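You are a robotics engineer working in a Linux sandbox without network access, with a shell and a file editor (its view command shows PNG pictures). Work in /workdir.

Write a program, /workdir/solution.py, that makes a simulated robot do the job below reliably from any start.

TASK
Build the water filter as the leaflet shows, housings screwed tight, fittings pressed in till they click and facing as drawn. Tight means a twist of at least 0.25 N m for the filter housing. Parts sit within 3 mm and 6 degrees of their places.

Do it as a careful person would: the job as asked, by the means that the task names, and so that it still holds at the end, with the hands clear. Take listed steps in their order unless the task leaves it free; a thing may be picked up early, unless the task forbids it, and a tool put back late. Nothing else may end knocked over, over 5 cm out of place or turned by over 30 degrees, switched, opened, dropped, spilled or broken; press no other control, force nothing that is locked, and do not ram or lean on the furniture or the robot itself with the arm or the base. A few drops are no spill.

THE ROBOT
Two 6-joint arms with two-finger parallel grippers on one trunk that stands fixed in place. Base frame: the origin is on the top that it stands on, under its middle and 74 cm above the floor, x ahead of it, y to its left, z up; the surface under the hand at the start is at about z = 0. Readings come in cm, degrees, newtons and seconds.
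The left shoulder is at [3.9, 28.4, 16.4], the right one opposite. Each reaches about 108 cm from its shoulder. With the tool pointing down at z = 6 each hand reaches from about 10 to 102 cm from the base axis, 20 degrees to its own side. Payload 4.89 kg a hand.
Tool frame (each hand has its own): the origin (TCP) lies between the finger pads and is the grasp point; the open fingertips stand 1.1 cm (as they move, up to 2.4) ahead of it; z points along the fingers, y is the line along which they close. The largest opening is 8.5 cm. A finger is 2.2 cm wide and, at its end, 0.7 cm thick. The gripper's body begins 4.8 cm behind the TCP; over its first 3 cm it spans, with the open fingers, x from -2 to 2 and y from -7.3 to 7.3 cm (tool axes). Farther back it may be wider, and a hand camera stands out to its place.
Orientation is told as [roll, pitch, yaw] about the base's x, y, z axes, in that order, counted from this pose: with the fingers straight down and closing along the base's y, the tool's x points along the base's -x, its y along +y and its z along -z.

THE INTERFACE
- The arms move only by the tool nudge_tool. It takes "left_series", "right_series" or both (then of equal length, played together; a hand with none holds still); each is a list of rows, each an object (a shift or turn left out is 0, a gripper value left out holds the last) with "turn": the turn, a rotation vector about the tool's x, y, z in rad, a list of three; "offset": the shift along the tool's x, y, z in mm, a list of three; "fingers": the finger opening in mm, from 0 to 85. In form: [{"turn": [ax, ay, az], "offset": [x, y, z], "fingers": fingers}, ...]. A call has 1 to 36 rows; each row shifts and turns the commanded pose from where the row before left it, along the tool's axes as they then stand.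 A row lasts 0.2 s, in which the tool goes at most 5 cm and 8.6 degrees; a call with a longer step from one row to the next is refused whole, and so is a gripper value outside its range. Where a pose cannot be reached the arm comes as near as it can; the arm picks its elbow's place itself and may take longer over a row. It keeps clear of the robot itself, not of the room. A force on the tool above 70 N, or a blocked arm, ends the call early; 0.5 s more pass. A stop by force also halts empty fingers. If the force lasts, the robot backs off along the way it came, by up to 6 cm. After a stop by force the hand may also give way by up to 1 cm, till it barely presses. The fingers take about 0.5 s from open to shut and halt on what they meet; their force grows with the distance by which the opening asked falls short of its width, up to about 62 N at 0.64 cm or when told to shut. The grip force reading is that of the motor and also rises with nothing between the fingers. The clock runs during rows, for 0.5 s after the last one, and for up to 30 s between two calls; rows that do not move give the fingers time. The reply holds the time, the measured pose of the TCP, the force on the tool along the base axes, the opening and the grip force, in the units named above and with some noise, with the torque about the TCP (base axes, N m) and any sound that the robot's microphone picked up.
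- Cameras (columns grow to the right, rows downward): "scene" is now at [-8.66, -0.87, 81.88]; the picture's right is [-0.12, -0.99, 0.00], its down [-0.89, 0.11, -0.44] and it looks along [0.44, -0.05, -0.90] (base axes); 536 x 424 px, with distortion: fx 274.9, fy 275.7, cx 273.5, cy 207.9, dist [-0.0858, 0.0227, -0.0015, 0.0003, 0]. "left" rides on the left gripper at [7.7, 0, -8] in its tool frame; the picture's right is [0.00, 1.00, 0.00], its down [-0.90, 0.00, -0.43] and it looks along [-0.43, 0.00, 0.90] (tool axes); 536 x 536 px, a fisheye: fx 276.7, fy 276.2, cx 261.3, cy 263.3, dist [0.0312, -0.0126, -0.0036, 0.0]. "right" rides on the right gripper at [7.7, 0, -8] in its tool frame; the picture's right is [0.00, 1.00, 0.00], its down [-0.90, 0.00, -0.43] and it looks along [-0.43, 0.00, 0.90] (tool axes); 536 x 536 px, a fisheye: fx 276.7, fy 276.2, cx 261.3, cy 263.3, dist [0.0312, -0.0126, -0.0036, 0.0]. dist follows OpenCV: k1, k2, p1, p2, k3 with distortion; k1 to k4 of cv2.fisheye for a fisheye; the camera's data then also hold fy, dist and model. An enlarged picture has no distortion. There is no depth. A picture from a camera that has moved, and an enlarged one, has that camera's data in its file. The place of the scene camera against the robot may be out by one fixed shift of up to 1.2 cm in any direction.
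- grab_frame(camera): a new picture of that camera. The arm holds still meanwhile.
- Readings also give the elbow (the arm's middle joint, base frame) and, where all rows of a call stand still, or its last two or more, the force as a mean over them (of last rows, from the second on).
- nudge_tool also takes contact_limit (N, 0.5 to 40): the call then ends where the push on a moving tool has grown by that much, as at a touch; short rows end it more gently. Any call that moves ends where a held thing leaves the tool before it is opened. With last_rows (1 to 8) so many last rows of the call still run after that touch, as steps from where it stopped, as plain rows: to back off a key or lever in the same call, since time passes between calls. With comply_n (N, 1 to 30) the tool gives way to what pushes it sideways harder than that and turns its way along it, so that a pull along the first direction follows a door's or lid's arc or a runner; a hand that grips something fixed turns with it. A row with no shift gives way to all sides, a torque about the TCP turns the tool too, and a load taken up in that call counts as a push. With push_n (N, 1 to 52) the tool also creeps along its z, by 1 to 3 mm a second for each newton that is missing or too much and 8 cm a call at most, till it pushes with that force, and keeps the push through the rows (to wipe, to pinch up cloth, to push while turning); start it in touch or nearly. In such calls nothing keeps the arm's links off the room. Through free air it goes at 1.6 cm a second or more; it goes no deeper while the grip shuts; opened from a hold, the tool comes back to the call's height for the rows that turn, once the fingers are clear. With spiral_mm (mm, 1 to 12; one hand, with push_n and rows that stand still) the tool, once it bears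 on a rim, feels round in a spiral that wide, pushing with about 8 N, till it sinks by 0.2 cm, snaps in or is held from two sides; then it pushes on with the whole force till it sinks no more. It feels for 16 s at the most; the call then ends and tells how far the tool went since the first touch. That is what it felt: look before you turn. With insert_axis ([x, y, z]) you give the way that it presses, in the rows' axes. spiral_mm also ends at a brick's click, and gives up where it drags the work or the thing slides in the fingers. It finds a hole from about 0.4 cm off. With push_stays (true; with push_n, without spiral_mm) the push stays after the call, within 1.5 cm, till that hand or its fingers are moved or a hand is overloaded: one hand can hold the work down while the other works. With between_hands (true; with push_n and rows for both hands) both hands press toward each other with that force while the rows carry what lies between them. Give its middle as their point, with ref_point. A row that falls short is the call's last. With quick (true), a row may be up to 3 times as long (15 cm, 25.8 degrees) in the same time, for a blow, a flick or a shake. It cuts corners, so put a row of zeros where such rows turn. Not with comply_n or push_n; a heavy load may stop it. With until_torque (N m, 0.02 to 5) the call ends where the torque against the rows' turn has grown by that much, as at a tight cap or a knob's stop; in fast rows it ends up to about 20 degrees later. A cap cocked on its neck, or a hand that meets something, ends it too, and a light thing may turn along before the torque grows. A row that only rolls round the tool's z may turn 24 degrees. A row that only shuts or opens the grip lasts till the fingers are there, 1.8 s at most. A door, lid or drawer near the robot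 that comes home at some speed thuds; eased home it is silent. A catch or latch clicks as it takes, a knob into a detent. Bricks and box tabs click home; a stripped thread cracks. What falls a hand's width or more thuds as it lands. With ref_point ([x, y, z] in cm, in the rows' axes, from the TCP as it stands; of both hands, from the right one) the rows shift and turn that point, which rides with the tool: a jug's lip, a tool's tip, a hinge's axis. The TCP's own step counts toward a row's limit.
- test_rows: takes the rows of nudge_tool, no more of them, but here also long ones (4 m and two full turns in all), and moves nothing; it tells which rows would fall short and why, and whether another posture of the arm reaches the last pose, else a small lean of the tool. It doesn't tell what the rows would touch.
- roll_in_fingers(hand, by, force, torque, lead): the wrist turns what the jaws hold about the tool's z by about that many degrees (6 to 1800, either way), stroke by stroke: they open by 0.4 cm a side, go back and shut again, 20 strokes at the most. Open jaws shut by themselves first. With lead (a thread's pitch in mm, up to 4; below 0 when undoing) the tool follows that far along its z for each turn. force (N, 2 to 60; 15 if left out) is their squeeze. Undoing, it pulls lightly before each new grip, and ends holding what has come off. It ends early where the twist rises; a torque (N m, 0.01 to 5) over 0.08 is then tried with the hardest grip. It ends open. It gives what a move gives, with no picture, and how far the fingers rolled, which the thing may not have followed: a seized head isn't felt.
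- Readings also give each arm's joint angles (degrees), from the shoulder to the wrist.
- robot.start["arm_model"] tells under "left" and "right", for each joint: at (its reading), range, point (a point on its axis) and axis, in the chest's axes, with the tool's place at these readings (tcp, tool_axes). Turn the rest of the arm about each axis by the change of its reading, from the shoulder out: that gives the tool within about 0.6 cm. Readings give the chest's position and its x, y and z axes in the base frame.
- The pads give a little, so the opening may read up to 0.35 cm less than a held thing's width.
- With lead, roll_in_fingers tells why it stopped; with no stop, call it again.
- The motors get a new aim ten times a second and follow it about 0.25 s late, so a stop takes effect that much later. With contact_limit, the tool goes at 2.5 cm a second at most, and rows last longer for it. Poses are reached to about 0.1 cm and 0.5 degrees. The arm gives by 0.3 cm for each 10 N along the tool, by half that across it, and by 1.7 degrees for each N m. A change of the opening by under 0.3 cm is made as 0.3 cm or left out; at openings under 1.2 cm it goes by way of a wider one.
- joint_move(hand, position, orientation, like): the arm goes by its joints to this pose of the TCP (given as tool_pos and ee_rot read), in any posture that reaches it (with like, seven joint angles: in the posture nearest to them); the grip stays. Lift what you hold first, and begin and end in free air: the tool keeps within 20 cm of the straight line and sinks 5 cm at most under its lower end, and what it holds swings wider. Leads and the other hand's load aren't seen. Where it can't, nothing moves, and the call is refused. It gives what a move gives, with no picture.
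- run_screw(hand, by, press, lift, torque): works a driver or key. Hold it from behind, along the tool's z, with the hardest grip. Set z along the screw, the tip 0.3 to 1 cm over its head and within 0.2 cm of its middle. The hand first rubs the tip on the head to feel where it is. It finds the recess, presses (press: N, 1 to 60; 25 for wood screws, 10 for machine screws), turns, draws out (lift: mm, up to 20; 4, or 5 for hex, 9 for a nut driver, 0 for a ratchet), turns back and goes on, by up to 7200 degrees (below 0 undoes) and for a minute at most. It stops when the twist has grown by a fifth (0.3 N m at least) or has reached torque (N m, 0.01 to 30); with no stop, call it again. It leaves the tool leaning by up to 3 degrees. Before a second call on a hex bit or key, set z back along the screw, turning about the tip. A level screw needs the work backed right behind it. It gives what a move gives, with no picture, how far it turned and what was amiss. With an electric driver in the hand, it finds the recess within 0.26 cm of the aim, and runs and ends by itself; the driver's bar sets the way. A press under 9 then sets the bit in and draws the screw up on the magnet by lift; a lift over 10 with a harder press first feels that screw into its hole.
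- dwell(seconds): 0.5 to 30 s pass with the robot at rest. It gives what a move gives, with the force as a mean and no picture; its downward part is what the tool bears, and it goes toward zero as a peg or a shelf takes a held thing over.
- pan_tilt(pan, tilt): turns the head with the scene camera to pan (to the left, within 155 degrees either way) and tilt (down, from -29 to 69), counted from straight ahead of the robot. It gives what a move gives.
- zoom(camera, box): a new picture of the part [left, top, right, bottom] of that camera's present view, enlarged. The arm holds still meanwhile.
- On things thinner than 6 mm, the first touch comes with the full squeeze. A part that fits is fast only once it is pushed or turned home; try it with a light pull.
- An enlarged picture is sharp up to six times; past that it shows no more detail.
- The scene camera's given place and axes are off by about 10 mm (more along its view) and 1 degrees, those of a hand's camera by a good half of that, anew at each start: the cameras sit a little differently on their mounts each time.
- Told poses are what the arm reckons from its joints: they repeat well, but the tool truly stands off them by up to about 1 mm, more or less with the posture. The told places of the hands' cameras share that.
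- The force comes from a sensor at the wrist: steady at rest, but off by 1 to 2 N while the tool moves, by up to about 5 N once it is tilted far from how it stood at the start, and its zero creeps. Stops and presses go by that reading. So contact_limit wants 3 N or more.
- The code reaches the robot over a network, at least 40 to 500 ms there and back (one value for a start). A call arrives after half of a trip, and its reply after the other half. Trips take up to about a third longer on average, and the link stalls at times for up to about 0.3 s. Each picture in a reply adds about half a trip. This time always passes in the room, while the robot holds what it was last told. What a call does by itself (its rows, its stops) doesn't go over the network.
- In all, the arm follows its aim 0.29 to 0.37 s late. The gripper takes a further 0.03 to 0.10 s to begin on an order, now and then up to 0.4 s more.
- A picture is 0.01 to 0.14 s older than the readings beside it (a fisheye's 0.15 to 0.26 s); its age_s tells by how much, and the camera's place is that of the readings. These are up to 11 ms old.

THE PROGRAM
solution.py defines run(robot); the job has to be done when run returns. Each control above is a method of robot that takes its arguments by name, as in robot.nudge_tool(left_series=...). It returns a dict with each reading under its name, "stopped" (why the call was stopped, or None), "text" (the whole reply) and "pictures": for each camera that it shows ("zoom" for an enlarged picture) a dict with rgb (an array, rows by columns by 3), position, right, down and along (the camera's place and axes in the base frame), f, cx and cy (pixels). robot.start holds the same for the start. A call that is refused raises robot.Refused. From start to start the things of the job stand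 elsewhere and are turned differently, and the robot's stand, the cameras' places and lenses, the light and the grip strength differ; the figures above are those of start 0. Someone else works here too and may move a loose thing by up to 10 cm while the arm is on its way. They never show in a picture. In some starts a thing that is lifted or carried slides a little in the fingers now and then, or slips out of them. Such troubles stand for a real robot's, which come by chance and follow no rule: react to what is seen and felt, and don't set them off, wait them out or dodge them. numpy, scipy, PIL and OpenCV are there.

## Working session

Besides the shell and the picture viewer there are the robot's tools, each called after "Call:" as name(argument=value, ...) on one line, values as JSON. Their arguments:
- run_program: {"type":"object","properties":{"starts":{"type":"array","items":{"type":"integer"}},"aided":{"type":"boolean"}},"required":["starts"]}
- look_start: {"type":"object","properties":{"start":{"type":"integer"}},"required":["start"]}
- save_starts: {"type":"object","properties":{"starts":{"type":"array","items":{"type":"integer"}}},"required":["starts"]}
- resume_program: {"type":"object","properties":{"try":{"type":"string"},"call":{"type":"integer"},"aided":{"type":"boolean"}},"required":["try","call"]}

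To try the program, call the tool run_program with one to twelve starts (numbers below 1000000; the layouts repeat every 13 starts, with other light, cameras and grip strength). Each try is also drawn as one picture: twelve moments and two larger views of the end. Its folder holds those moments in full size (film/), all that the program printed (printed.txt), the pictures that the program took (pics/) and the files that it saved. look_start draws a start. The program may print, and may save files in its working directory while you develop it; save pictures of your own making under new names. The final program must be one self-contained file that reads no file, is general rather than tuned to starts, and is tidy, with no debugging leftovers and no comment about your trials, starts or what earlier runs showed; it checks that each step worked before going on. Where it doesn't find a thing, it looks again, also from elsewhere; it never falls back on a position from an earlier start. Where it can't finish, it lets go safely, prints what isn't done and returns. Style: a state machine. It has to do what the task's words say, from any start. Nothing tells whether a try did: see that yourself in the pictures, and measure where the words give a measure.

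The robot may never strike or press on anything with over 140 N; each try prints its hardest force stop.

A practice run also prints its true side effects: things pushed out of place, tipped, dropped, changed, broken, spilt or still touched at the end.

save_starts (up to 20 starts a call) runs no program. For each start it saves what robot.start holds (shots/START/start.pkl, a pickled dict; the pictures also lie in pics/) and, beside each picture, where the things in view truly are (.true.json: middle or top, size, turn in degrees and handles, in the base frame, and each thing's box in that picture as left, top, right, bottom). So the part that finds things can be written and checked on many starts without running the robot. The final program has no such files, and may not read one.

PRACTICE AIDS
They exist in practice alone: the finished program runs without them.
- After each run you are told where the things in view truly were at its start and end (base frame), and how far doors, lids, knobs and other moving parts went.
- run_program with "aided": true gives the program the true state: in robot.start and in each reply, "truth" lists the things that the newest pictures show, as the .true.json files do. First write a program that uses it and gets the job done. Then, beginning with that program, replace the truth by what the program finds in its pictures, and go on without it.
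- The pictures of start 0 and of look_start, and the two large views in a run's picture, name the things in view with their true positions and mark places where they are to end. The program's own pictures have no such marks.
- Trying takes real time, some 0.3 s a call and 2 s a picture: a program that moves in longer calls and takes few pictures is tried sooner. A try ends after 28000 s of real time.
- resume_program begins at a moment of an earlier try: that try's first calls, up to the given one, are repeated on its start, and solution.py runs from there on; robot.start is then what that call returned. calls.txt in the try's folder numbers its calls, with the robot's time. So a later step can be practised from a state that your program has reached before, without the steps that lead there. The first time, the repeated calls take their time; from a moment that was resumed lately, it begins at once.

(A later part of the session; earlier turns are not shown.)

```bash
cd /workdir && cat src/35_finding.py src/40_arm.py
```

```text
# --------------------------------------------------------------------------- finding the parts

FOUND = 0.5
SPINS = np.array([flat_pose(0, 0, yaw) for yaw in range(0, 360, 15)])


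class Kind:
    """A sort of part.

    rests are the ways (tilt, spin about its own axis) in which it tends to lie, marks are (paint,
    points) on its outside, and lookalikes are moves in its own frame that hardly change its outline."""

    def __init__(self, name, shape, paint, count, rests, tint=None, marks=(), lookalikes=(),
                 is_round=True, reversible=False):
        self.name, self.shape, self.paint, self.count, self.tint = name, shape, paint, count, tint
        self.rests, self.marks, self.lookalikes = rests, marks, lookalikes
        self.is_round, self.reversible = is_round, reversible
        self.tolerance = float(np.clip(0.08 * shape.size, 0.2, 0.35))

    def resting(self, R):
        """The part turned by R, with its middle over the origin and its lowest point at height 0."""
        return pose(-np.r_[(R @ self.shape.centre)[:2], (self.shape.skin()[:, :3] @ R[2]).min()], R)

    def attitudes(self, any_way=False):
        """The attitudes that are worth a try in a search."""
        step = np.clip(np.degrees(3 * self.tolerance / self.shape.size), 10, 30) * (1.3 if any_way else 1)
        rests, found = self.rests, []
        if any_way:
            leans = np.linspace(0, 180, 1 + 2 * int(np.ceil(90 / step)))
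            rests = [(lean, spin) for lean in leans[leans <= (90 if self.reversible else 180)]
                     for spin in ([0] if self.is_round or lean % 180 == 0 else np.arange(0, 360, 45))]
        for lean, spin in rests:
            span = 180 if self.reversible and lean == 90 else 360
            count = max(1, round(span / step * (np.sin(np.radians(lean)) if self.is_round else 1)))
            found += [self.resting(turn(Z, yaw) @ turn(Y, lean) @ turn(Z, spin))
                      for yaw in np.linspace(0, span, count, endpoint=False)]
        return found

    def stances(self, T):
        """All poses that put the part just where T puts it."""
        if not self.is_round:
            return T[None]
        if tilt(T) > 1:
            T = T @ flat_pose(0, 0, angle_about(T[:3, 2], T[:3, 1], np.cross(Z, T[:3, 2])))
        ends = [T, T @ end_for_end(self.shape.centre)] if self.reversible and tilt(T) > 45 else [T]
        return np.concatenate([end @ SPINS for end in ends])

    def likeness(self, T, views, others):
        """How well the part at T fits the views: about 0.75 where it is, under 0.45 where it isn't."""
        on_edges, visible = agreement(self.shape, T, views, others, self.tint)
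        score = on_edges * min(1, 0.35 + painted(self.shape, T, views, self.paint, others)) * min(1, 0.6 + visible)
        for paint, points in self.marks:
            score *= min(1, 0.7 + 0.5 * painted(self.shape, T, views, paint, others, points))
        return score

    def score(self, T, views, others):
        """The likeness of a loose part, which cannot lie within the others."""
        return self.likeness(T, views, others) * (1 - clash((self.shape, T), others)) ** 2

    def refine(self, T, views, others):
        """The part that the views show near T."""
        slack = [2 * self.tolerance] * 3 + [np.degrees(2 * self.tolerance / self.shape.size)] * 3
        T = fit(self.shape, T, views, [self.tolerance, self.tolerance / 2, 0.1, 0.06, 0.04], slack, others, self.tint)
        return Thing(self, T, self.score(T, views, others))

    def best_reading(self, thing, views, others):
        """The thing, or the lookalike of it that fits better, set straight if it stands."""
        rivals = sorted((thing.T @ move for move in self.lookalikes), key=lambda T: -self.score(T, views, others))
        thing = max([thing] + [self.refine(T, views, others) for T in rivals[:3]], key=lambda t: t.score)
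        T = thing.T @ end_for_end(self.shape.centre) if self.reversible and tilt(thing.T) > 90 else thing.T
        if tilt(T) < 2 + 4 / self.shape.size:
            T = pivoted(T, swing(T[:3, 2], Z), carry(T, self.shape.centre))
            level = min((0, BOARD_TOP, RAIL_TOP, SLAB_TOP), key=lambda z: abs(z - T[2, 3]))
            if abs(level - T[2, 3]) < (0.35 if self.reversible else 0.1):
                T = raised(T, level - T[2, 3])
            T = fit(self.shape, T, views, [0.1, 0.05], (0.3, 0.3, 0, 0, 0, 3), others, self.tint)
        return Thing(self, T, thing.score)


class Knob(Kind):
    """A part whose ends look alike, but for the dark hole in its foot."""

    def likeness(self, T, views, others):
        score = super().likeness(T, views, others)
        for view, is_foot in itertools.product(views, (True, False)):
            face = self.shape.centre * (0 if is_foot else 2)
            middle, rim = (carry(T, ring(face, Z, radius)) for radius in (0.2, 0.8))
            facing = unit(view.eye - carry(T, face)) @ T[:3, 2] * (-1 if is_foot else 1)
            if facing > 0.38 and not view.hidden(rim, others).any():
                middle, rim = (sample(view.tones, view.project(points)[None]).mean(axis=2) for points in (middle, rim))
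                hole = np.clip((np.abs(middle - np.median(rim)).mean() - 0.12) / 0.2, 0, 1)
                score *= 1 - 0.2 * abs(is_foot - hole)
        return score


class Thing:
    """One part, with the tool poses that failed on it. In the filter it has a seat, and may have been pressed or turned."""

    def __init__(self, kind, T, score):
        self.kind, self.T, self.score = kind, T, score
        self.failed, self.seat, self.pressed, self.turned = [], None, False, 0.0

    @property
    def centre(self):
        return carry(self.T, self.kind.shape.centre)

    @property
    def body(self):
        return self.kind.shape, self.T


def end_for_end(point, axis=Y, degrees=180):
    return pivoted(np.eye(4), turn(axis, degrees), np.array(point, float))


RED, BLUE, GREEN, DARK = (1, -0.8, -0.3), (-1, -0.3, 0.8), (-1, 0.4, -0.1), (-1, -1, -1)
STANDING, LYING, UPSIDE_DOWN, DIAL = (0, 0), (90, 0), (180, 0), np.array([0, 0, 4.2])
KINDS = {kind.name: kind for kind in (
    Kind('gasket', GASKET, 'red', 3, [STANDING], RED, reversible=True),
    Kind('white cartridge', CARTRIDGE, 'white', 1, [STANDING, LYING], reversible=True),
    Kind('black cartridge', CARTRIDGE, 'black', 1, [STANDING, LYING], DARK, reversible=True),
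    Kind('green cartridge', CARTRIDGE, 'green', 1, [STANDING, LYING], GREEN, reversible=True),
    Kind('plug', PLUG, 'blue', 3, [(lean, 0) for lean in (0, 20, 42, 65, 95, 122, 150, 180)], BLUE,
         lookalikes=[end_for_end((0, 0, 0.95), axis) for axis in (X, Y)]),
    Kind('housing', HOUSING, 'clear', 3, [STANDING, UPSIDE_DOWN, (80, 0), LYING, (100, 0)],
         lookalikes=[end_for_end(HOUSING.centre)]),
    Kind('gauge', GAUGE, 'any', 1, [STANDING, LYING, (90, 180)], is_round=False,
         marks=[('brass', ring(1.8 * Z, Z, 0.67)), ('white', ring(DIAL + 0.86 * X, X, 1.0))],
         lookalikes=[end_for_end(DIAL, X, a) @ flat_pose(0, 0, b) for a in range(0, 360, 15) for b in (0, 180)]),
    Kind('elbow', ELBOW, 'white', 1, [STANDING, (90, 90), (90, -90)], is_round=False,
         marks=[('bluish', ring((2.96, 0, 3.03), X, 0.61))], lookalikes=[end_for_end((0, 0, 3.03), X - Z)]),
    Knob('knob', KNOB, 'blue', 1, [(lean, 0) for lean in range(0, 181, 30)], BLUE, lookalikes=[end_for_end(KNOB.centre)]),
    Kind('collar', COLLAR, 'metal', 1, [STANDING], reversible=True),
    Kind('spout', SPOUT, 'any', 1, [STANDING, (90, 90), (90, -90)], is_round=False))}


def clash(body, bodies):
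    """The share of a body that lies in the table or in other bodies. A loose part counts as solid throughout."""
    shape, T = body
    points = carry(T, np.vstack([shape.skin()[:, :3], shape.core()]))
    depth = -points[:, 2]
    for other, place in bodies:
        depth = np.maximum(depth, -other.distance(carry(inverse(place), points), not len(other.boxes)))
    return np.clip((depth - 0.12) / 0.12, 0, 1).mean()


def resting_places(kind, world, views, centre, span):
    """Points near the centre, on the table, the boards and the base, over which the views show the part's paint."""
    shape, table = kind.shape, grid(centre[:2] - span, centre[:2] + span, 1.2 * kind.tolerance)
    on_board = (BOARD_TOP, RAIL_TOP) if shape.extent[2] < 0.6 else (BOARD_TOP + 0.1,)
    bare, places = np.ones(len(table), bool), []
    for T, half, heights in [(T, (12, 12), on_board) for T in world.boards.values()] + [(world.base, (17, 4.8), [SLAB_TOP])]:
        outside = (np.abs(carry(inverse(T), table)[:, :2]) - half).max(axis=1)
        bare &= outside > -0.4 * shape.size
        places += [table[outside < 0.5] + Z * height for height in heights]
    places = np.vstack(places + [table[bare]])
    radius = shape.bore.min() + 0.2 if shape.bore.min() > 1 else 0.4 * shape.extent.min()
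    heights = np.unique(np.round([carry(A, shape.centre)[2] for A in kind.attitudes()]))
    offsets = np.vstack([ring(z * Z, Z, radius)[::2] for z in heights])
    seen = sum(view.inside(view.project(places)).astype(int) for view in views)
    paint = sum(view.paint_plane(kind.paint).ravel()[view.indices(places, offsets)].max(axis=1) > 0.6 for view in views)
    return places[(seen >= 2) & (paint >= 2)]


def detect(wanted, world, zones, any_way=False, instead_of=None):
    """Looks for the wanted parts {kind: how many} in the zones (views, centre, span), and returns those found.

    instead_of is a known thing that is being looked for anew."""
    known, offers, found = world.bodies(instead_of) + world.room, [], []
    for (views, centre, span), (kind, count) in itertools.product(zones, wanted.items()):
        places = resting_places(kind, world, views, centre, span)
        seeds = [instead_of.T] if instead_of else []
        if len(places):
            seeds += search(kind.shape, kind.paint, kind.attitudes(any_way), places, views, kind.tolerance, 6 + 6 * count)
        offers += [(kind.refine(T, views, known), views) for T in seeds if clash((kind.shape, T), known) < 0.5]
    while offers:
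        best, views = max(offers, key=lambda offer: offer[0].score)
        thing = best.kind.best_reading(best, views, known)
        if thing.score < FOUND:
            break
        found.append(thing)
        known.append(thing.body)
        offers = [(other, views) for other, views in offers if other is not best and other.score > FOUND - 0.15
                  and sum(t.kind is other.kind for t in found) < wanted[other.kind]
                  and np.linalg.norm(other.centre - thing.centre) > 1.5]
        for other, views in offers:
            if np.linalg.norm(other.centre - thing.centre) < 15:
                other.score = other.kind.score(other.T, views, known)
    return found


# ------------------------------------------------------------------------------------ the arms

DOWN = np.diag([-1.0, 1.0, -1.0])
PAD_LENGTH, PAD_HALF_WIDTH, WIDEST = 3.75, 1.1, 8.5
CAMERA_MOUNT = pose((7.7, 0, -8), np.array([[0, 1, 0], [-0.9015, 0, -0.4329], [-0.4329, 0, 0.9015]]).T)
ROW_SHIFT, ROW_TURN, ROWS_PER_CALL, FINEST_STEP = 4.6, 8.2, 36, 0.1


def fingertip(opening):
    """How far the fingertips stand ahead of the TCP."""
    return np.sqrt(5.715 ** 2 - (opening / 2 - 0.535) ** 2) - 3.265


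def pad_marks(opening):
    """The lines of the finger pads that show sharply to the hand's own camera."""
    lines = np.array([[(1.1, 0.145, -3.6), (1.1, 0.145, -0.4)], [(1.1, 0.655, -3.4), (1.1, 0.655, -0.5)],
                      [(-1.1, 0, -3.5), (-1.1, 0, -0.5)], [(1.1, 0.1, -0.3), (1.1, 0.6, -0.3)],
                      [(1.1, 0.2, -3.69), (1.1, 0.6, -3.69)]]) + (0, opening / 2, fingertip(opening))
    return Shape(lines=np.vstack([lines, lines * (1, -1, 1)]), step=0.06)


class Gripper:
    """The gripper at one opening: as a shape that hides things, and as balls that may not touch any."""

    _known = {}

    @classmethod
    def at(cls, opening):
        opening = round(float(np.clip(opening, 0, WIDEST)) * 20) / 20
        if opening not in cls._known:
            cls._known[opening] = cls(opening)
        return cls._known[opening]

    def __init__(self, opening):
        y, tip = opening / 2, fingertip(opening)
        knuckle, pivot = np.array([0, y + 0.8, tip - 4.5]), np.array([0, 1.3, -8.0])
        elbow = np.array([0, y + 2.75, tip - 5.25])
        crank = np.array([0, np.interp(opening, (0, 4, 8.5), (5.8, 6.3, 6.6)), -6.5 - 0.29 * opening])
        pad = [(x, y + dy, tip - dz, 0) for x in (-1.1, -0.37, 0.37, 1.1) for dy in (0, 0.7)
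               for dz in (0, 0.55, 1.2, 2.0, 2.9, PAD_LENGTH)]
        finger = [(x, y + 1.35, tip - dz, 0) for x in (-0.8, 0, 0.8) for dz in (0.75, 1.5, 2.4, 3.3)]
        for start, end, count, spread in ((knuckle, pivot, 6, (-1.3, 0, 1.3)), (knuckle, elbow, 3, (-0.7, 0.7)),
                                          (elbow, crank, 5, (-0.6, 0.6))):
            for k, centre in enumerate(np.linspace(start, end, count)):
                finger += [np.r_[centre + X * x * (0.65 if k == 0 else 1), 0.65] for x in spread]
        finger += [(0, 1, -6.4, 1.6), (0, 2.4, -8.5, 2.1), (-3.9, 0.8, -9.9, 1.7), (-3.9, 0.8, -11.3, 1.7),
                   (8.2, 0.9, -10.2, 1.95), (2.3, 1.6, -11.7, 1.3), (-2.3, 1.6, -11.7, 1.3)]
        half = np.vstack([pad, finger])
        self.balls = np.vstack([half, half * (1, -1, 1, 1), [(5.3, 0, -12, 1)],
                                [(0, 0, z, 4) for z in (-13.5, -16, -19, -22)]])
        self.hull = self.balls[(self.balls[:, 3] > 1) | (np.arange(len(self.balls)) % 3 == 0)]
        self.on_pad = np.zeros(len(self.balls), bool)
        self.on_pad[:len(pad)] = self.on_pad[len(half):len(half) + len(pad)] = True
        boxes = [box((-1.15, s * y, tip - PAD_LENGTH - 0.5), (1.15, s * (y + 1.4), tip)) for s in (-1, 1)]
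        boxes.append(box((-2, -2.6, -11), (2, 2.6, -4.8)))
        tubes = [tube((a + X * x) * (1, s, 1), (b + X * x) * (1, s, 1), 0.75) for s in (-1, 1)
                 for a, b, x in ((knuckle, pivot, 1.25), (knuckle, pivot, 0), (knuckle, elbow, 0.7), (elbow, crank, 0.6))]
        self.shape = Shape(tubes, boxes)


class Trouble(Exception):
    """A step did not go as planned."""


class Link:
    """The line to the robot. It keeps the newest readings and notes when a click is heard."""

    def __init__(self, robot):
        self.robot, self.readings, self.clicked = robot, robot.start, False

    def call(self, tool, **arguments):
        try:
            reply = getattr(self.robot, tool)(**arguments)
        except self.robot.Refused as refusal:
            raise Trouble(f'{tool} was refused: {refusal}') from refusal
        if 'left_tool_pos' in reply:
            self.readings = reply
        self.clicked |= any(sound in str(reply.get('heard')) for sound in ('snap', 'click'))
        return reply


class Arm:
    """One arm: its readings, its kinematics, and moves along given poses."""

    def __init__(self, link, side):
        self.link, self.side = link, side
        start = link.robot.start
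        model, self.real = start['arm_model'][side], [0, 1, 3, 4, 5, 6]
        chest = pose(start['chest position'], np.array(start['chest axes']).T)
        self.points = carry(chest, model['point'])[self.real]
        self.axes = unit(np.array(model['axis'])[self.real] @ chest[:3, :3].T)
        self.zero, self.limits = np.array(model['at'])[self.real], np.array(model['range'])[self.real] + (5, -5)
        self.home = chest @ pose(model['tcp'], Rotation.from_matrix(np.array(model['tool_axes']).T).as_matrix())
        p, a = self.points, self.axes
        self.wrist = p[5] + a[5] * ((p[4] - p[5]) @ a[5])
        self.roll_sense = np.sign(a[5] @ self.home[:3, 2])
        self.outward = 1 if side == 'left' else -1
        self.aim = self.T
        self.camera = Camera(side, start['pictures'][side])

    def reading(self, name):
        return np.array(self.link.readings[f'{self.side}_{name}'], float)

    @property
    def T(self):
        return pose(self.reading('tool_pos'), Rotation.from_euler('xyz', self.reading('ee_rot'), True).as_matrix() @ DOWN)

    @property
    def q(self):
        return self.reading('joint angles')[self.real]

    @property
    def width(self):
        return float(self.reading('grip_width'))

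    def joints(self, T, margin=0.0):
        """The joint angles for a tool pose in the arm's usual posture; None if it can't be taken."""
        p, a = self.points, self.axes
        G = T @ inverse(self.home)
        wrist = carry(G, self.wrist)
        out, offset = (wrist - p[0]) * (1, 1, 0), (self.wrist - p[0]) @ a[1]
        if np.linalg.norm(out) < abs(offset) + 3:
            return None
        lean = np.degrees(np.arccos(offset / np.linalg.norm(out)))
        t0 = angle_about(a[0], a[1], out) - lean * np.sign(angle_about(a[0], a[1], self.wrist - p[0]))
        back = turn(a[0], -t0)
        wrist, R = p[0] + back @ (wrist - p[0]), back @ G[:3, :3]
        hinge = np.cross(a[1], R @ a[5])
        if np.linalg.norm(hinge) < 0.25:
            return None
        bend = angle_about(a[1], a[4], unit(hinge) * np.sign(a[4] @ np.cross(a[1], a[5])))
        level = turn(a[1], bend)
        t4 = angle_about(a[4], a[5], level.T @ R @ a[5])
        t5 = angle_about(a[5], a[4], turn(a[4], -t4) @ level.T @ R @ a[4])
        upper, fore, span = (v - a[1] * (v @ a[1]) for v in
                             (p[2] - p[1], p[3] - p[2], wrist + level @ (p[3] - self.wrist) - p[1]))
        cos = (span @ span - upper @ upper - fore @ fore) / (2 * np.linalg.norm(upper) * np.linalg.norm(fore))
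        if abs(cos) > 0.97:
            return None
        rest = angle_about(a[1], upper, fore)
        fold = np.sign(rest) * np.degrees(np.arccos(cos)) - rest
        t1 = angle_about(a[1], upper + turn(a[1], fold) @ fore, span)
        q = self.zero + [t0, t1, fold * np.sign(a[2] @ a[1]), (bend - t1 - fold) * np.sign(a[3] @ a[1]), t4, t5]
        middle = self.limits.mean(axis=1)
        q = middle + wrap(q - middle)
        return q if ((q > self.limits[:, 0] + margin) & (q < self.limits[:, 1] - margin)).all() else None

    def bones(self, q):
        """The links as (start, end, radius), from the foot to the wrist."""
        p, frames, G = self.points, [], np.eye(4)
        for point, axis, degrees in zip(p, self.axes, q - self.zero):
            G = G @ pivoted(np.eye(4), turn(axis, degrees), point)
            frames.append(G)
        shoulder, elbow, forearm, hinge, wrist = (carry(frames[k], v) for k, v in
                                                  ((0, p[1]), (1, p[2]), (2, p[3]), (3, p[4]), (4, self.wrist)))
        upper = carry(frames[1], p[2] + self.axes[1] * ((p[1] - p[2]) @ self.axes[1]))
        return [(p[0] * (1, 1, 0), p[0], 7.0), (p[0], shoulder, 7.0), (shoulder, upper, 6.0), (upper, elbow, 6.5),
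                (elbow, forearm, 4.6), (forearm + 2.6 * unit(forearm - hinge), hinge, 4.6),
                (hinge + 1.5 * unit(hinge - wrist), wrist, 4.6)]

    def links(self, q):
        return Shape([tube(a - r * unit(b - a), b + r * unit(b - a), r) for a, b, r in self.bones(q)]), np.eye(4)

    def pieces(self):
        """The arm and its gripper as they now stand, as (shape, pose)."""
        return [self.links(self.q), (Gripper.at(self.width).shape, self.T)]

    def rolled(self, T, last_joint):
        """T turned about the tool's z so that the last joint stands at that angle."""
        q = self.joints(T, -11)
        return None if q is None else T @ flat_pose(0, 0, (last_joint - q[5]) * self.roll_sense)

    def line(self, A, B, fineness=1):
        """Closely spaced poses on the straight way from A to B, on which the last joint stays within its range."""
        qa, qb = self.joints(A, -11), self.joints(B, -11)
        if qa is None or qb is None:
            return None
        lean = turn_vector(swing(A[:3, 2], B[:3, 2]))
        n = fineness * int(1 + max(np.linalg.norm(B[:3, 3] - A[:3, 3]) / 1.5, np.linalg.norm(lean) / 2.5, abs(qb[5] - qa[5]) / 2.5))
        poses = []
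        for s in np.arange(1, n) / n:
            R = Rotation.from_rotvec(lean * s, True).as_matrix() @ A[:3, :3]
            poses.append(self.rolled(pose(A[:3, 3] + s * (B[:3, 3] - A[:3, 3]), R), qa[5] + s * (qb[5] - qa[5])))
            if poses[-1] is None:
                return None
        if max(turn_between(*pair) for pair in zip([A] + poses, poses + [B])) > ROW_TURN:
            return self.line(A, B, 2 * fineness) if fineness < 4 else None
        return poses + [B]

    def rows(self, poses, opening=None):
        rows, last = [], self.aim
        for T in poses:
            step = inverse(last) @ T
            rows.append({'offset': (10 * step[:3, 3]).tolist(), 'turn': np.radians(turn_vector(step[:3, :3])).tolist()})
            if opening is not None:
                rows[-1]['fingers'] = 10 * float(np.clip(opening, 0, WIDEST))
            last = T
        return rows

    def play(self, poses, opening=None, **options):
        """Moves through the poses, one row each. Returns why it ended early, or None."""
        for k in range(0, len(poses), ROWS_PER_CALL):
            batch = poses[k:k + ROWS_PER_CALL]
            reply = self.link.call('nudge_tool', **{self.side + '_series': self.rows(batch, opening)}, **options)
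            stopped = reply['stopped'] or ('out of reach' if 'out of reach' in reply['text'] else None)
            self.aim = self.T if stopped or 'push_n' in options else batch[-1]
            if stopped:
                return stopped
        return None

    def straight(self, T, stride=2.5, rest=0, **options):
        """A short straight move, followed by `rest` rows of standing still."""
        A = self.aim
        spin = turn_vector(A[:3, :3].T @ T[:3, :3])
        n = int(max(np.linalg.norm(T[:3, 3] - A[:3, 3]) / stride, np.linalg.norm(spin) / ROW_TURN)) + 1
        poses = [pose(A[:3, 3] + s * (T[:3, 3] - A[:3, 3]), A[:3, :3] @ Rotation.from_rotvec(spin * s, True).as_matrix())
                 for s in np.arange(1, n + 1) / n]
        return self.play(poses + [T] * rest, **options)

    def feel(self, T, force, stride=0.5):
        """Moves straight towards T until the tool meets that force. Returns how far from T it ended."""
        self.straight(T, stride, contact_limit=force)
        return np.linalg.norm(self.T[:3, 3] - T[:3, 3])

    def settle(self, T, point=(0, 0, 0)):
        """Moves to a pose close by in free air, and makes up for what is left over at a point of the tool."""
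        for _ in range(3):
            now = self.T
            miss = carry(T, point) - carry(now, point)
            rough = turn_between(now, T) > 0.7
            if not rough and np.abs(miss).max() < 0.62 * FINEST_STEP:
                break
            self.aim = now
            if self.straight(T if rough else shifted(now, np.round(miss / FINEST_STEP) * FINEST_STEP), rest=1):
                raise Trouble('the hand met something while taking aim')
        self.aim = T

    def spin(self, degrees, step, **options):
        """Rolls the tool about its own axis. Returns why it ended early, or None."""
        angles = np.linspace(0, degrees, 2 + int(abs(degrees) / step))[1:]
        for k in range(0, len(angles), ROWS_PER_CALL):
            start = self.aim @ flat_pose(0, 0, -angles[k - 1] if k else 0)
            stopped = self.play([start @ flat_pose(0, 0, a) for a in angles[k:k + ROWS_PER_CALL]], **options)
            if stopped:
                return stopped
        return None

    def fingers(self, opening):
        self.play([self.aim], opening)


def bone_balls(bones):
    return np.vstack([np.c_[np.linspace(a, b, n), np.full(n, r)] for a, b, r in bones
                      for n in [2 + int(np.linalg.norm(b - a) / r + 0.01)]])


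def bone_gap(balls, bones):
    """The least distance between balls and bones."""
    start, end, radius = (np.array(v) for v in zip(*bones))
    span, sight = end - start, balls[:, None, :3] - start
    part = np.clip((sight * span).sum(axis=2) / (span * span).sum(axis=1), 0, 1)
    return (np.linalg.norm(sight - part[..., None] * span, axis=2) - radius - balls[:, 3:]).min()


def paced(start, poses, strides):
    """Picks from closely spaced poses those that make rows of at most the given strides."""
    rows, last = [], start
    for T, ahead, stride in zip(poses, poses[1:], strides):
        if np.linalg.norm((ahead - last)[:3, 3]) > stride or turn_between(last, ahead) > ROW_TURN:
            rows.append(T)
            last = T
    return rows + poses[-1:]
```

```bash
cd /workdir && cat src/50_motion.py src/60_plan.py
```

```text
# ------------------------------------------------------------------------ moving among things

MAST = Shape([tube((0, 0, 0), (0, 0, 5), 5.0), tube((-3.5, 0, 10), (-11, 0, 80), 3.0)], [box((-8, -2.5, 4), (3, 2.5, 13))])
UNSEEN = Shape(boxes=[box((23, -60, 0), (60, 60, 19))])
GRIPPER_COVER = Shape([tube((2, 0, -24), (2, 0, 4), 10)])
WAY_MARGIN, LINK_MARGIN = 1.8, 2.0
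CLEAR_SIGHT = turn(Y, -12) @ Z


def share_in_sight(eye, shape, T, bodies):
    points = carry(T, shape.skin()[::max(1, len(shape.skin()) // 24), :3])
    hidden = np.zeros(len(points), bool)
    for other, place in bodies:
        back = inverse(place)
        hidden |= other.first_hit(carry(back, eye), carry(back, points)) < 0.98
    return 1 - hidden.mean()


class World:
    """What is known about the table: the filter base, the boards, the parts, and the room around."""

    def __init__(self):
        self.base, self.leaflet, self.boards, self.things, self.room = None, None, {}, [], []

    def bodies(self, *without):
        fixed = [(BOARDS[side], T) for side, T in self.boards.items()] + [(BASE, self.base)]
        return fixed + [thing.body for thing in self.things if thing not in without]

    def loose(self, kind=None):
        return [thing for thing in self.things if not thing.seat and kind in (None, thing.kind)]

    def missing(self):
        """How many parts of each kind have no known place."""
        counts = {kind: kind.count - sum(thing.kind is kind for thing in self.things) for kind in KINDS.values()}
        return {kind: count for kind, count in counts.items() if count}

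    def move_base(self, T):
        """Takes a new pose for the base, and with it for the parts that sit in it."""
        for thing in self.things:
            if thing.seat:
                thing.T = T @ inverse(self.base) @ thing.T
        self.base = T

    def set_room(self, *covers):
        """Shuts off the leaflet's stand, the walls with the window sill, and the covers."""
        left, right = max(self.boards['left'][1, 3] + 28.5, 56.5), self.boards['right'][1, 3] - 45
        walls = [box((-50, left, 0), (100, 120, 150)), box((-50, left - 3, 45), (100, 120, 51)),
                 box((-50, -120, 0), (100, right, 150)), box((self.leaflet[0, 3] + 18, -120, 0), (120, 120, 150))]
        self.room = [(Shape(boxes=[box((-1, -22.5, -2), (16, 22.5, 31))]), self.leaflet)]
        self.room += [(shape, np.eye(4)) for shape in (Shape(boxes=walls), *covers)]


class Hand(Arm):
    """An arm that finds its own way among the things, with or without a load.

    Only one hand works at a time; the other one waits in its parking place."""

    def __init__(self, link, side, world):
        super().__init__(link, side)
        self.world, self.other, self.dice = world, None, np.random.default_rng(0)
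        self.held, self.grip, self.firm_grip, self.held_width = None, None, None, 0.0
        self.parking = pose((48, 36 * self.outward, 46), DOWN)
        self.parked = [self.links(self.joints(self.parking)), (GRIPPER_COVER, self.parking)]

    def link_gaps(self, poses, margin=0.0):
        """How far the arm keeps from the room and the robot at each pose; None if one can't be taken."""
        hull, links, own = Gripper.at(WIDEST).hull, [], []
        for T, gripper in zip(poses, posed(hull, poses)):
            q = self.joints(T, margin)
            if q is None:
                return None
            bones = self.bones(q)
            links.append(np.vstack([bone_balls(bones[2:]), gripper]))
            own.append(min(bone_gap(gripper, bones[:3] + bones[4:5]), bone_gap(bone_balls(bones[5:]), bones[:3])))
        links = np.array(links)
        links_only = gaps(links[:, :-len(hull)], self.world.bodies(self.held)).min(axis=1)
        room = gaps(links, self.world.room + [(MAST, np.eye(4))] + self.other.parked, table=False).min(axis=1)
        return np.minimum(np.minimum(own, links_only), room)

    def can_take(self, poses):
        found = self.link_gaps(poses, 1.5)
        return found is not None and found.min() >= LINK_MARGIN

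    def tool_gaps(self, poses):
        """How far the gripper and its load keep from the things at each pose."""
        balls = Gripper.at(self.width).balls
        if self.held:
            balls = np.vstack([balls, posed(self.held.kind.shape.skin(), [self.grip])[0]])
        return gaps(posed(balls, poses), self.world.bodies(self.held) + self.world.room).min(axis=1)

    @staticmethod
    def corners(A, B):
        """Lists of corners for a way from A to B, the low and direct ones first."""
        low, high = sorted((A[2, 3], B[2, 3]))
        yield []
        for height in np.r_[np.arange(low + 3, high, 4), high + np.array([0, 2.5, 5, 8, 12, 16, 21, 27])]:
            if height < 52:
                yield [raised(T, height - T[2, 3]) for T in (A, B) if T[2, 3] < height]
        for height, x in itertools.product((24, 34, 42), (32, 40, 48)):
            start, end = (raised(T, max(height, high) - T[2, 3]) for T in (A, B))
            yield [start, shifted(start, X * (x - A[0, 3])), shifted(end, X * (x - B[0, 3])), end]

    def way_out(self, T, is_clear):
        """Corners from T to an upright pose in the open, found by trying short random steps; empty if there are none."""
        side = self.outward * np.clip(self.outward * T[1, 3], -5, 32)
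        goal = self.rolled(pose((40, side, 38), DOWN), np.clip(self.joints(T, -11)[5], -150, 150))
        paths, grown = [[T]], True
        for _ in range(250):
            last = paths[-1][-1]
            for rest in ([raised(last, max(30 - last[2, 3], 1)), goal], [goal]) if grown else ():
                if is_clear([last] + rest):
                    return paths[-1] + rest
            path = paths[self.dice.integers(len(paths))]
            twist = np.r_[self.dice.normal(0, 3, 3) + Z - path[-1][:3, 2], self.dice.normal(0, 0.12, 3)]
            step = twisted(path[-1], twist, path[-1][:3, 3])
            grown = is_clear([path[-1], step])
            paths += [path + [step]] if grown else []
        return []

    def routes(self, A, B):
        """Clear ways from A to B, each as the poses of its rows: the plain ones, then winding ones with less room."""
        ends, link_ends = self.tool_gaps([A, B]), self.link_gaps([A, B], -11)
        if link_ends is None:
            return
        link_need = min(LINK_MARGIN, link_ends.min() - 0.3)

        def rows(stops, widening=0.04):
            found = []
            for start, end in zip(stops, stops[1:]):
                poses = self.line(start, end)
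                if poses is None:
                    return []
                places, free = np.array(poses)[:, :3, 3], self.tool_gaps(poses)
                need = np.minimum(*(gap - 0.15 + widening * np.linalg.norm(places - T[:3, 3], axis=1) for gap, T in zip(ends, (A, B))))
                links = self.link_gaps(poses) if (free >= np.minimum(need, WAY_MARGIN)).all() else None
                if links is None or links.min() < link_need:
                    return []
                found += paced(start, poses, np.clip(1.2 * np.minimum(free, links + 0.5), 1.5, ROW_SHIFT))
                found += [end] if free[-1] < WAY_MARGIN and end is not B else []
            return found

        yield from filter(None, (rows([A] + via + [B], 0.15) for via in self.corners(A, B)))
        for _ in range(2):
            tail = self.way_out(B, rows)
            head = tail and self.way_out(A, rows)
            yield from filter(None, [head and rows(head + tail[::-1])])

    def travel(self, T, patience=4, guarded=True):
        """Goes to T by a clear way, feeling its way at a low end. Returns False, without moving, if there is none."""
        self.aim = self.T
        for rows in itertools.islice(self.routes(self.aim, T), patience):
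            probe = [rows[k] for k in np.unique(np.linspace(0, len(rows) - 1, ROWS_PER_CALL).round().astype(int))]
            if 'fall short' not in self.link.call('test_rows', **{self.side + '_series': self.rows(probe)})['text']:
                near = [T[2, 3] < 20 and np.linalg.norm((row - T)[:3, 3]) < 6 for row in rows].count(True)
                stopped = (self.play(rows[:-near]) or self.play(rows[-near:] + [T], contact_limit=12) if near and guarded
                           else self.play(rows + [T] * 2))
                if stopped:
                    raise Trouble(f'the move ended early: {stopped}')
                return True
        return False

    def go(self, T):
        if not self.travel(T, 12):
            raise Trouble('there is no clear way')

    def park(self):
        if np.linalg.norm(self.T[:3, 3] - self.parking[:3, 3]) > 1:
            self.go(self.parking)

    def has_load(self):
        return self.held is not None and self.width > self.held_width - 0.3

    def let_go(self, spare, distance):
        """Opens the fingers by `spare` and draws the hand back along its own axis."""
        self.fingers(max(self.width, self.held_width if self.held else 0) + spare)
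        self.held = None
        self.straight(backed(self.aim, distance), 1.0, rest=1)

    def picture(self, point, width):
        """An enlarged picture of what lies round the point."""
        part = self.camera.box_around(self.T @ CAMERA_MOUNT, point, width)
        reply = self.link.call('zoom', camera=self.side, box=part)
        if self.held:
            self.held.T = self.T @ self.grip
        return View(self.camera, reply['pictures']['zoom'], self.pieces() + self.other.pieces())

    def look(self, point, distance, width, count, earlier=(), subject=None, rolling=0.0, along=(0, 0, 0)):
        """Adds pictures of the point to the earlier views, each from another side, until there are `count`.

        With a subject (shape, pose, bodies around it), it prefers places from which little of that is
        hidden; with `rolling`, places in which the camera is rolled differently; with `along`, a sight that way."""
        views = list(earlier)
        for _ in range(count - len(views)):
            offers, now = [], self.q
            for lean, azimuth in [(0, 0)] + [(18, a) for a in range(0, 360, 60)] + [(34, a) for a in range(0, 360, 30)]:
                sight = turn(Z, azimuth) @ turn(Y, lean) @ -Z
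                worth = min([angle(sight, point - view.eye) for view in views] + [45]) if views else -0.5 * lean
                worth += 70 * share_in_sight(point - distance * sight, *subject) if subject else 0
                worth += 40 * abs(sight @ along)
                for roll, more in itertools.product(range(0, 360, 45), (0, 8)):
                    R = turn(Z, roll) @ DOWN
                    R = swing(R @ CLEAR_SIGHT, sight) @ R
                    T = pose(point - (distance + more) * sight - R @ CAMERA_MOUNT[:3, 3], R)
                    q = self.joints(T, 5)
                    if q is not None:
                        novelty = min([angle(R[:, 1], view.T[:3, 0]) for view in views] + [120])
                        effort = 0.07 * np.abs(q - now).max() + 0.1 * angle(R[:, 2], -Z) + 2 * more
                        offers.append((effort - worth - rolling * novelty, len(offers), T))
            clear = (T for _, _, T in sorted(offers) if self.tool_gaps([T])[0] > 3 and self.can_take([T]))
            if not any(self.travel(T, guarded=False) for T in itertools.islice(clear, 6)):
                raise Trouble('there is no place to look from')
            views.append(self.picture(point, width))
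        return views


# ------------------------------------------------------------------- choosing grasps and places

STEEPEST, LIFT, LET_GO = 72, 3.2, 0.7
MOVE_COST, GUESS = 1.0, 0.2
ANY_LEAN, BITES = (0, 15, 30, 38, 45, 52, 60, 75, 90), (0.15, 0.4, 0.8, 1.2)


def pinch(point, closing, width, line, leans=ANY_LEAN, bites=BITES, cost=0.0):
    """Where the pads may bear on a part: along the line through the point. The tool leans from the
    part's axis by one of the leans, and its fingertips pass the point by one of the bites."""
    return np.array(point, float), closing, width, line, leans, bites, cost


PINCHES = {
    GASKET: [pinch((0, 2.32, 0.35), Y, 0.72, 0.15 * Z, [0], [0.24])],
    CARTRIDGE: [pinch((0, 0, z), Y, 3.3, 1.3 * Z, cost=cost) for z, cost in ((7.2, 0), (5.5, 0.1))],
    PLUG: [pinch((0, 0, 1.75), Y, 1.58, 0.55 * Z, bites=(0.0, 0.2, 0.45)),
           pinch((0, 0, 0.95), Y, 2.98, 0.15 * Z, (0, 30, 45, 60, 75, 90, 105, 120, 135, 150, 180), (0.25, 0.5), 0.3)],
    HOUSING: [pinch((0, 0, z), Y, 5.3, 1.3 * Z, leans, cost=cost) for z, leans, cost in
              ((8.2, ANY_LEAN, 0), (6.0, ANY_LEAN, 0.1), (1.5, (120, 135, 150), 0.3))],
    GAUGE: [pinch(DIAL, X, 1.7, 1.2 * Z, (0, 15, 30, 50, 70), (0.4, 0.9)), pinch(DIAL, Y, 3.78, 0.8 * X, cost=0.2),
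            *(pinch(DIAL, turn(X, slant) @ Y, 3.78, 0.8 * X, (45, 60, 75, 90), (0.15, 0.6), 0.4) for slant in (-50, -25, 25, 50)),
            pinch((0, 0, 3.05), Z, 6.09, 0.3 * Y, (0, 15, 30, 45, 135, 150, 165, 180), (0.3, 0.55), 0.5),
            pinch((0, 0, 1.15), Y, 1.32, 0.6 * Z, (60, 75, 90, 105, 120), (0.3, 0.55), 0.6)],
    ELBOW: [pinch((0, 0, 2.9), Y, 2.0, 1.0 * Z, ANY_LEAN + (105, 120)),
            pinch((0, 0, 2.0), Y, 2.0, 0.8 * Z, (135, 150, 180), (0.3, 0.6), 0.2),
            pinch((1.04, 0, 3.03), X, 4.08, 0.55 * Z, ANY_LEAN + (105, 120), (0.25, 0.5), 0.2),
            pinch((0, 0, 1.5), X, 2.0, 0.3 * Z, (60, 75, 90, 105, 120), (0.3, 0.6), 0.4),
            pinch((2.2, 0, 3.03), Z, 1.58, 0.6 * X, (45, 60, 75, 90), (0.3, 0.6), 0.4),
            pinch((0, 0, 2.1), Z, 4.2, 0.4 * Y, (45, 60, 75, 90, 105, 120, 135), (0.3, 0.6), 0.4)],
    KNOB: [pinch((0, 0, 1.2), Y, 2.44, 0.65 * Z, bites=(0.15, 0.4, 0.65)),
           pinch((0, 0, 0.7), Y, 2.44, 0.65 * Z, (120, 135, 150, 180), (0.15, 0.4))],
    COLLAR: [pinch((0, 0, 0.55), Y, 3.3, 0.4 * Z, (0, 10, 20, 45, 60, 75), (0.15, 0.35))],
    SPOUT: [pinch((0.55, 0, 13.6), Y, 1.0, 1.2 * Z, (0, 15), [1.2]),
            *(pinch((0, 0, z), X, 1.0, 1.3 * Z, (45, 60, 90), cost=0.5) for z in (7, 9.5))]}


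class Grasp:
    """The tool's pose in a part's frame, the width between the pads there, how poor the hold is,
    and how far back along its axis the hand is clear of the part."""

    _known = {}

    def __init__(self, G, width, cost=0.0, approach=3.0):
        self.G, self.width, self.cost, self.approach = G, width, cost, approach

    @classmethod
    def all_of(cls, kind):
        if kind.shape not in cls._known:
            cls._known[kind.shape] = [grasp for each in PINCHES[kind.shape] for grasp in cls.of_pinch(kind, *each)]
        return cls._known[kind.shape]

    @classmethod
    def of_pinch(cls, kind, point, closing, width, line, leans, bites, cost):
        body = np.vstack([kind.shape.skin()[:, :3], kind.shape.creases()[:, :3]])
        contact, length = point + np.linspace(-1, 1, 21)[:, None] * line, 2 * np.linalg.norm(line)
        leans = sorted({sign * lean for lean in leans for sign in ([1] if kind.is_round else [1, -1])})
        upright, tip = unit(np.cross(closing, np.cross(closing, Z)) if closing[2] < 1 else -X), fingertip(width)
        for lean, bite, side, y in itertools.product(leans, bites, (0, -0.55, 0.55), (closing, -closing)):
            z = turn(closing, lean) @ upright
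            G = pose(point + side * np.cross(y, z) + (bite - tip) * z, np.array([np.cross(y, z), y, z]).T)
            touching, part = carry(inverse(G), contact), carry(inverse(G), body)
            held = length * np.mean((np.abs(touching[:, 0]) < 0.95) & (touching[:, 2] < tip - 0.05))
            if ((lean or not side) and held >= min(0.65, 0.75 * length)
                    and Gripper.at(width + 0.4).shape.distance(part).min() > 0.13):
                yield cls(G, width, cost + 0.5 * max(0, 1 - held / min(length, 2.0)) + 0.2 * abs(side),
                          max(3.0, tip + 0.8 - part[np.abs(part[:, 0]) < 1.6, 2].min()))

    def askew(self):
        """Poorer grasps close to this one. A loose part turns to fit the pads as they shut."""
        tips = np.array([0, 0, fingertip(self.width) - 0.3])
        return [Grasp(self.G @ backed(pivoted(np.eye(4), turn(X, a) @ turn(Z, b), tips), back), self.width + 0.1,
                      self.cost + 0.6 + 0.02 * (abs(a) + abs(b)) + back, self.approach)
                for a, b, back in itertools.product((-12, 0, 12), (-12, 0, 12), (0, 0.25)) if a or b or back]


class Seat:
    """A place for a part, on the base, a board or the table.

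    The part meets the seat's mouth at the height `mouth` over its place. It has to come down straight
    from the height `shaft` on, and comes to rest at the height `landing`. `fit` tells what then makes it
    fast: 'hook' (and press), 'push', 'click' or 'screw'."""

    def __init__(self, name, kind, support, T, mouth, shaft=0.0, landing=0.0, fit=None, any_yaw=False, cost=0.0):
        self.name, self.kind, self.support, self.T = name, KINDS[kind], support, T
        self.mouth, self.shaft, self.landing, self.fit = mouth, max(shaft, mouth), landing, fit
        self.any_yaw, self.cost = any_yaw, cost

    def frame(self, world):
        return {'base': world.base, 'table': np.eye(4), **world.boards}[self.support]

    def poses(self):
        """The poses on the support, differing in more than a round part's spin, that put a part in this seat."""
        if not self.any_yaw or (self.kind.is_round and tilt(self.T) < 1):
            return self.T[None]
        middle = pose(self.T[:3, 3] if tilt(self.T) < 1 else carry(self.T, self.kind.shape.centre))
        return middle @ SPINS[::2] @ inverse(middle) @ self.T


def assembly():
    """The seats in the base, in the leaflet's order."""
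    def stage(kind, z, mouth, **more):
        return [Seat(f'{kind.format(colour)} at the {colour} dot', kind.format(colour), 'base', pose((x, 0, z)), mouth, **more)
                for colour, x in STAGES.items()]

    def fitting(kind, port, z, mouth, yaw=0, fit='click'):
        return [Seat(kind, kind, 'base', flat_pose(*PORTS[port], yaw, z), mouth, fit=fit)]

    return (stage('gasket', SLAB_TOP, 1.8, landing=2.0, fit='hook') + stage('{} cartridge', SLAB_TOP, 1.8)
            + stage('plug', 10.9, 0.8, fit='push') + stage('housing', 3.68, 1.32, shaft=9.6, landing=0.95, fit='screw')
            + fitting('gauge', 'gauge', 3.4, 1.2, -90) + fitting('elbow', 'elbow', 3.4, 1.2, 180)
            + fitting('knob', 'knob', 3.84, 1.21) + fitting('collar', 'spout', SLAB_TOP, 1.4, fit=None)
            + fitting('spout', 'spout', 3.0, 1.6))


HOLDERS = [Seat('holder', kind, side, pose(place), mouth, any_yaw=True) for kind, side, place, mouth in (
    ('plug', 'left', (-0.2, -7.8, 1.2), 0.8), ('plug', 'left', (-0.2, 0, 1.2), 0.8), ('plug', 'left', (-0.2, 7.8, 1.2), 0.8),
    ('elbow', 'right', (-7.8, 6, 1.4), 1.2), ('gauge', 'right', (-7.8, 0, 1.4), 1.2), ('spout', 'right', (-0.5, 6.8, 1.0), 2.6))]
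STEADY = {  # how a part may be left on the table: (tilt, spin, cost)
    GASKET: [(0, 0, 0)], COLLAR: [(0, 0, 0)], PLUG: [(41, 0, 0.2), (122, 0, 0.2)],
    **dict.fromkeys((CARTRIDGE, HOUSING, KNOB), [(0, 0, 0), (90, 0, 0.8)]),
    GAUGE: [(90, 0, 0), (90, 180, 0)], ELBOW: [(90, 90, 0), (90, -90, 0)], SPOUT: [(90, 90, 0), (90, -90, 0)]}


def roomy_places(world, thing):
    """Up to four points on the table with room for the thing and a hand."""
    places = grid((22, -42), (52, 42), 2, 1.0)
    room = gaps(np.pad(places, ((0, 0), (0, 1))), world.bodies(thing) + world.room, 9, table=False)
    found = []
    for k in np.argsort(0.08 * np.linalg.norm(places - (40, 0, 0), axis=1) - room):
        if room[k] > min(thing.kind.shape.size + 0.5, 7) and all(np.linalg.norm(places[k] - old) > 11 for old in found):
            found.append(places[k] * (1, 1, 0))
    return found[:4]


def stopovers(world, thing):
    """Seats in which a part may be set down for a new grasp: free holders, and roomy places on the table."""
    kind, taken = thing.kind, [other.body for other in world.things if other is not thing]
    seats = [seat for seat in HOLDERS if seat.kind is kind and clash((kind.shape, seat.frame(world) @ seat.T), taken) < 0.02]
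    return seats + [Seat('table', kind.name, 'table', shifted(kind.resting(turn(Y, lean) @ turn(Z, spin)), place), 0.0,
                         any_yaw=True, cost=cost)
                    for place in roomy_places(world, thing) for lean, spin, cost in STEADY[kind.shape]]


def topplings(world, thing):
    """Seats on the table in which a part leans so far from how it now lies that it will fall into another rest."""
    leans = [thing.kind.resting(turn(turn(Z, way) @ X, 60) @ thing.T[:3, :3]) for way in range(0, 360, 45)]
    return [Seat('table', thing.kind.name, 'table', shifted(T, place), 0.0, any_yaw=True)
            for place in roomy_places(world, thing)[:2] for T in leans]


class Move:
    """How a hand takes a thing, which stands at `source`, and in which pose on a seat's support it leaves it."""

    def __init__(self, cost, hand, grasp, source, opening, seat, target):
        self.cost, self.hand, self.grasp, self.source, self.opening = cost, hand, grasp, source, opening
        self.seat, self.target = seat, target


def lean_cost(downward):
    """What it costs to lean the tool, from the downward share of its axis."""
    lean = np.degrees(np.arccos(np.clip(downward, -1, 1)))
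    return np.where(lean < STEEPEST, 0.5 * (lean / 40) ** 2, np.inf)


def crowding(poses, opening, bodies):
    """How badly the gripper is hemmed in at each pose; infinite where it would touch something."""
    gripper = Gripper.at(opening)
    free = gaps(posed(gripper.balls, poses), bodies, 1.5)
    short = np.clip(1 - free / np.where(gripper.on_pad, 0.5, 1.2), 0, None)
    cost = 1.2 * short.max(axis=1) ** 2 + 0.02 * (short ** 2).sum(axis=1)
    return np.where((free > np.where(gripper.on_pad, 0.06, 0.25)).all(axis=1), cost, np.inf)


def station(hand, thing, stances, grasp, spare, rise, shunned=()):
    """The best of a thing's stances in which to take or leave it: (cost, index); the index is None if none will do.

    The hand comes or goes along its own axis when open by `spare`, and straight up by `rise` when shut."""
    bodies, poses = hand.world.bodies(thing) + hand.world.room, stances @ grasp.G
    cost = lean_cost(-poses[:, 2, 2]) + 0.0008 * np.degrees(np.arccos(np.clip(poses[:, :3, 0] @ hand.aim[:3, 0], -1, 1)))
    for P in shunned:
        cost += 1.5 * (np.abs(poses[:, :3, :3] - P[:3, :3]).max(axis=(1, 2)) < 0.45)
    for k in np.flatnonzero(np.isfinite(cost)):
        cost[k] += np.inf if hand.joints(poses[k]) is None else 0
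    worst = np.zeros(len(poses))
    for more, back, up in ((spare, 0, 0), (0, 0, 0), (spare, grasp.approach / 2, 0), (spare, grasp.approach, 0),
                           (0, 0, rise / 3), (0, 0, 2 * rise / 3), (0, 0, rise)):
        left = np.flatnonzero(np.isfinite(cost + worst))
        if len(left):
            moved = [raised(backed(P, back), up) for P in poses[left]]
            worst[left] = np.maximum(worst[left], crowding(moved, grasp.width + more, bodies))
    for k in np.argsort(cost + worst):
        if not np.isfinite(cost[k] + worst[k]):
            break
        if hand.can_take([poses[k], backed(poses[k], grasp.approach), raised(poses[k], rise)]):
            return cost[k] + worst[k], k
    return np.inf, None


def askew_grasps(world, thing):
    """The askew grasps that have the most room round a hemmed-in thing."""
    stances, bodies, offers = thing.kind.stances(thing.T), world.bodies(thing) + world.room, []
    for grasp in Grasp.all_of(thing.kind):
        steep = stances[(stances @ grasp.G)[:, 2, 2] < -0.6]
        offers += [(near.cost + crowding(steep @ near.G, near.width + LET_GO, bodies).min(), near)
                   for near in (grasp.askew() if len(steep) else ())]
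    return [grasp for cost, grasp in sorted(offers, key=lambda offer: offer[0])[:120] if np.isfinite(cost)]


class Planner:
    """Finds the cheapest chain of up to three moves that brings a thing to one of the goal seats.

    A table holds the cost of every hold (hand, grasp) at every stop (seat, stances); stop 0 is where
    the thing is. It starts with guesses, and only the entries on the best chain are worked out."""

    def __init__(self, hands, thing, goals, more_grasps=(), in_hand=None):
        self.thing, self.world, kind = thing, hands[0].world, thing.kind
        self.holds = [in_hand] * bool(in_hand) + list(itertools.product(hands, [*Grasp.all_of(kind), *more_grasps]))
        self.stops = [(None, kind.stances(thing.T))] + [(seat, seat.frame(self.world) @ kind.stances(T))
                                                        for seat in goals + stopovers(self.world, thing) for T in seat.poses()]
        self.is_goal = np.array([seat in goals for seat, _ in self.stops])
        self.fees = np.array([seat.cost if seat else np.inf for seat, _ in self.stops])
        self.dues = np.array([grasp.cost + MOVE_COST + 0.3 * (hand.outward * thing.centre[1] < 0) for hand, grasp in self.holds])
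        axes = np.array([grasp.G[:3, 2] for _, grasp in self.holds])
        balls = np.vstack([posed(Gripper.at(grasp.width).balls, [grasp.G]) for _, grasp in self.holds])

        @functools.lru_cache(None)
        def guess(*upward):
            above_table = (balls @ np.r_[upward[:3], -1]).min(axis=1) + upward[3] > 0
            return np.where(above_table, lean_cost(-axes @ upward[:3]) + GUESS, np.inf)

        self.table = np.array([np.min([guess(*T[2].round(4)) for T in stances], axis=0) for _, stances in self.stops]).T
        self.worked = {}
        if in_hand:
            self.table[:, 0] = np.inf
            self.table[0, 0], self.worked[0, 0] = 0, (0, 0)

    def best_chain(self):
        """The cost of the chain that looks best, and its entries (hold, stop), two for each move."""
        onward, layers = np.where(self.is_goal, self.fees, np.inf), []
        for _ in range(3):
            holding = (self.table + onward).min(axis=1) + self.dues
            layers.append((onward, holding))
            onward = np.where(self.is_goal, 0, (self.table + holding[:, None]).min(axis=0)) + self.fees
        chain, stop = [], 0
        for onward, holding in reversed(layers):
            if not self.is_goal[stop]:
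                hold = (self.table[:, stop] + holding).argmin()
                chain += [(hold, stop), (hold, (self.table[hold] + onward).argmin())]
                stop = chain[-1][1]
        return (self.table[:, 0] + layers[-1][1]).min(), chain

    def work_out(self, hold, stop):
        (hand, grasp), (seat, stances) = self.holds[hold], self.stops[stop]
        rise, landing = (seat.shaft - seat.landing + 1.5, seat.landing) if seat else (LIFT, 0)
        best = (np.inf, None, None)
        for spare, penalty in [(LET_GO, 0)] if seat and seat.support == 'base' else [(1.6, 0), (LET_GO, 0.3)]:
            if best[0] > self.table[hold, stop] - GUESS + penalty:
                cost, index = station(hand, self.thing, pose(Z * landing) @ stances, grasp, spare, rise,
                                      () if seat else self.thing.failed)
                best = min(best, (cost + penalty, index, spare), key=lambda entry: entry[0])
        self.table[hold, stop], self.worked[hold, stop] = best[0], best[1:]

    def first_move(self, dearest=np.inf):
        """The first move of the best chain, or None if there is no chain that costs less than `dearest`."""
        for _ in range(12000):
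            cost, chain = self.best_chain()
            if cost >= dearest:
                break
            guessed = [entry for entry in chain[:1] + chain[::-1] if entry not in self.worked]
            if not guessed:
                (hand, grasp), (seat, targets) = self.holds[chain[0][0]], self.stops[chain[1][1]]
                (source, spare), (target, _) = self.worked[chain[0]], self.worked[chain[1]]
                return Move(cost, hand, grasp, self.stops[0][1][source], grasp.width + spare, seat,
                            inverse(seat.frame(self.world)) @ targets[target])
            self.work_out(*guessed[0])
        return None
```

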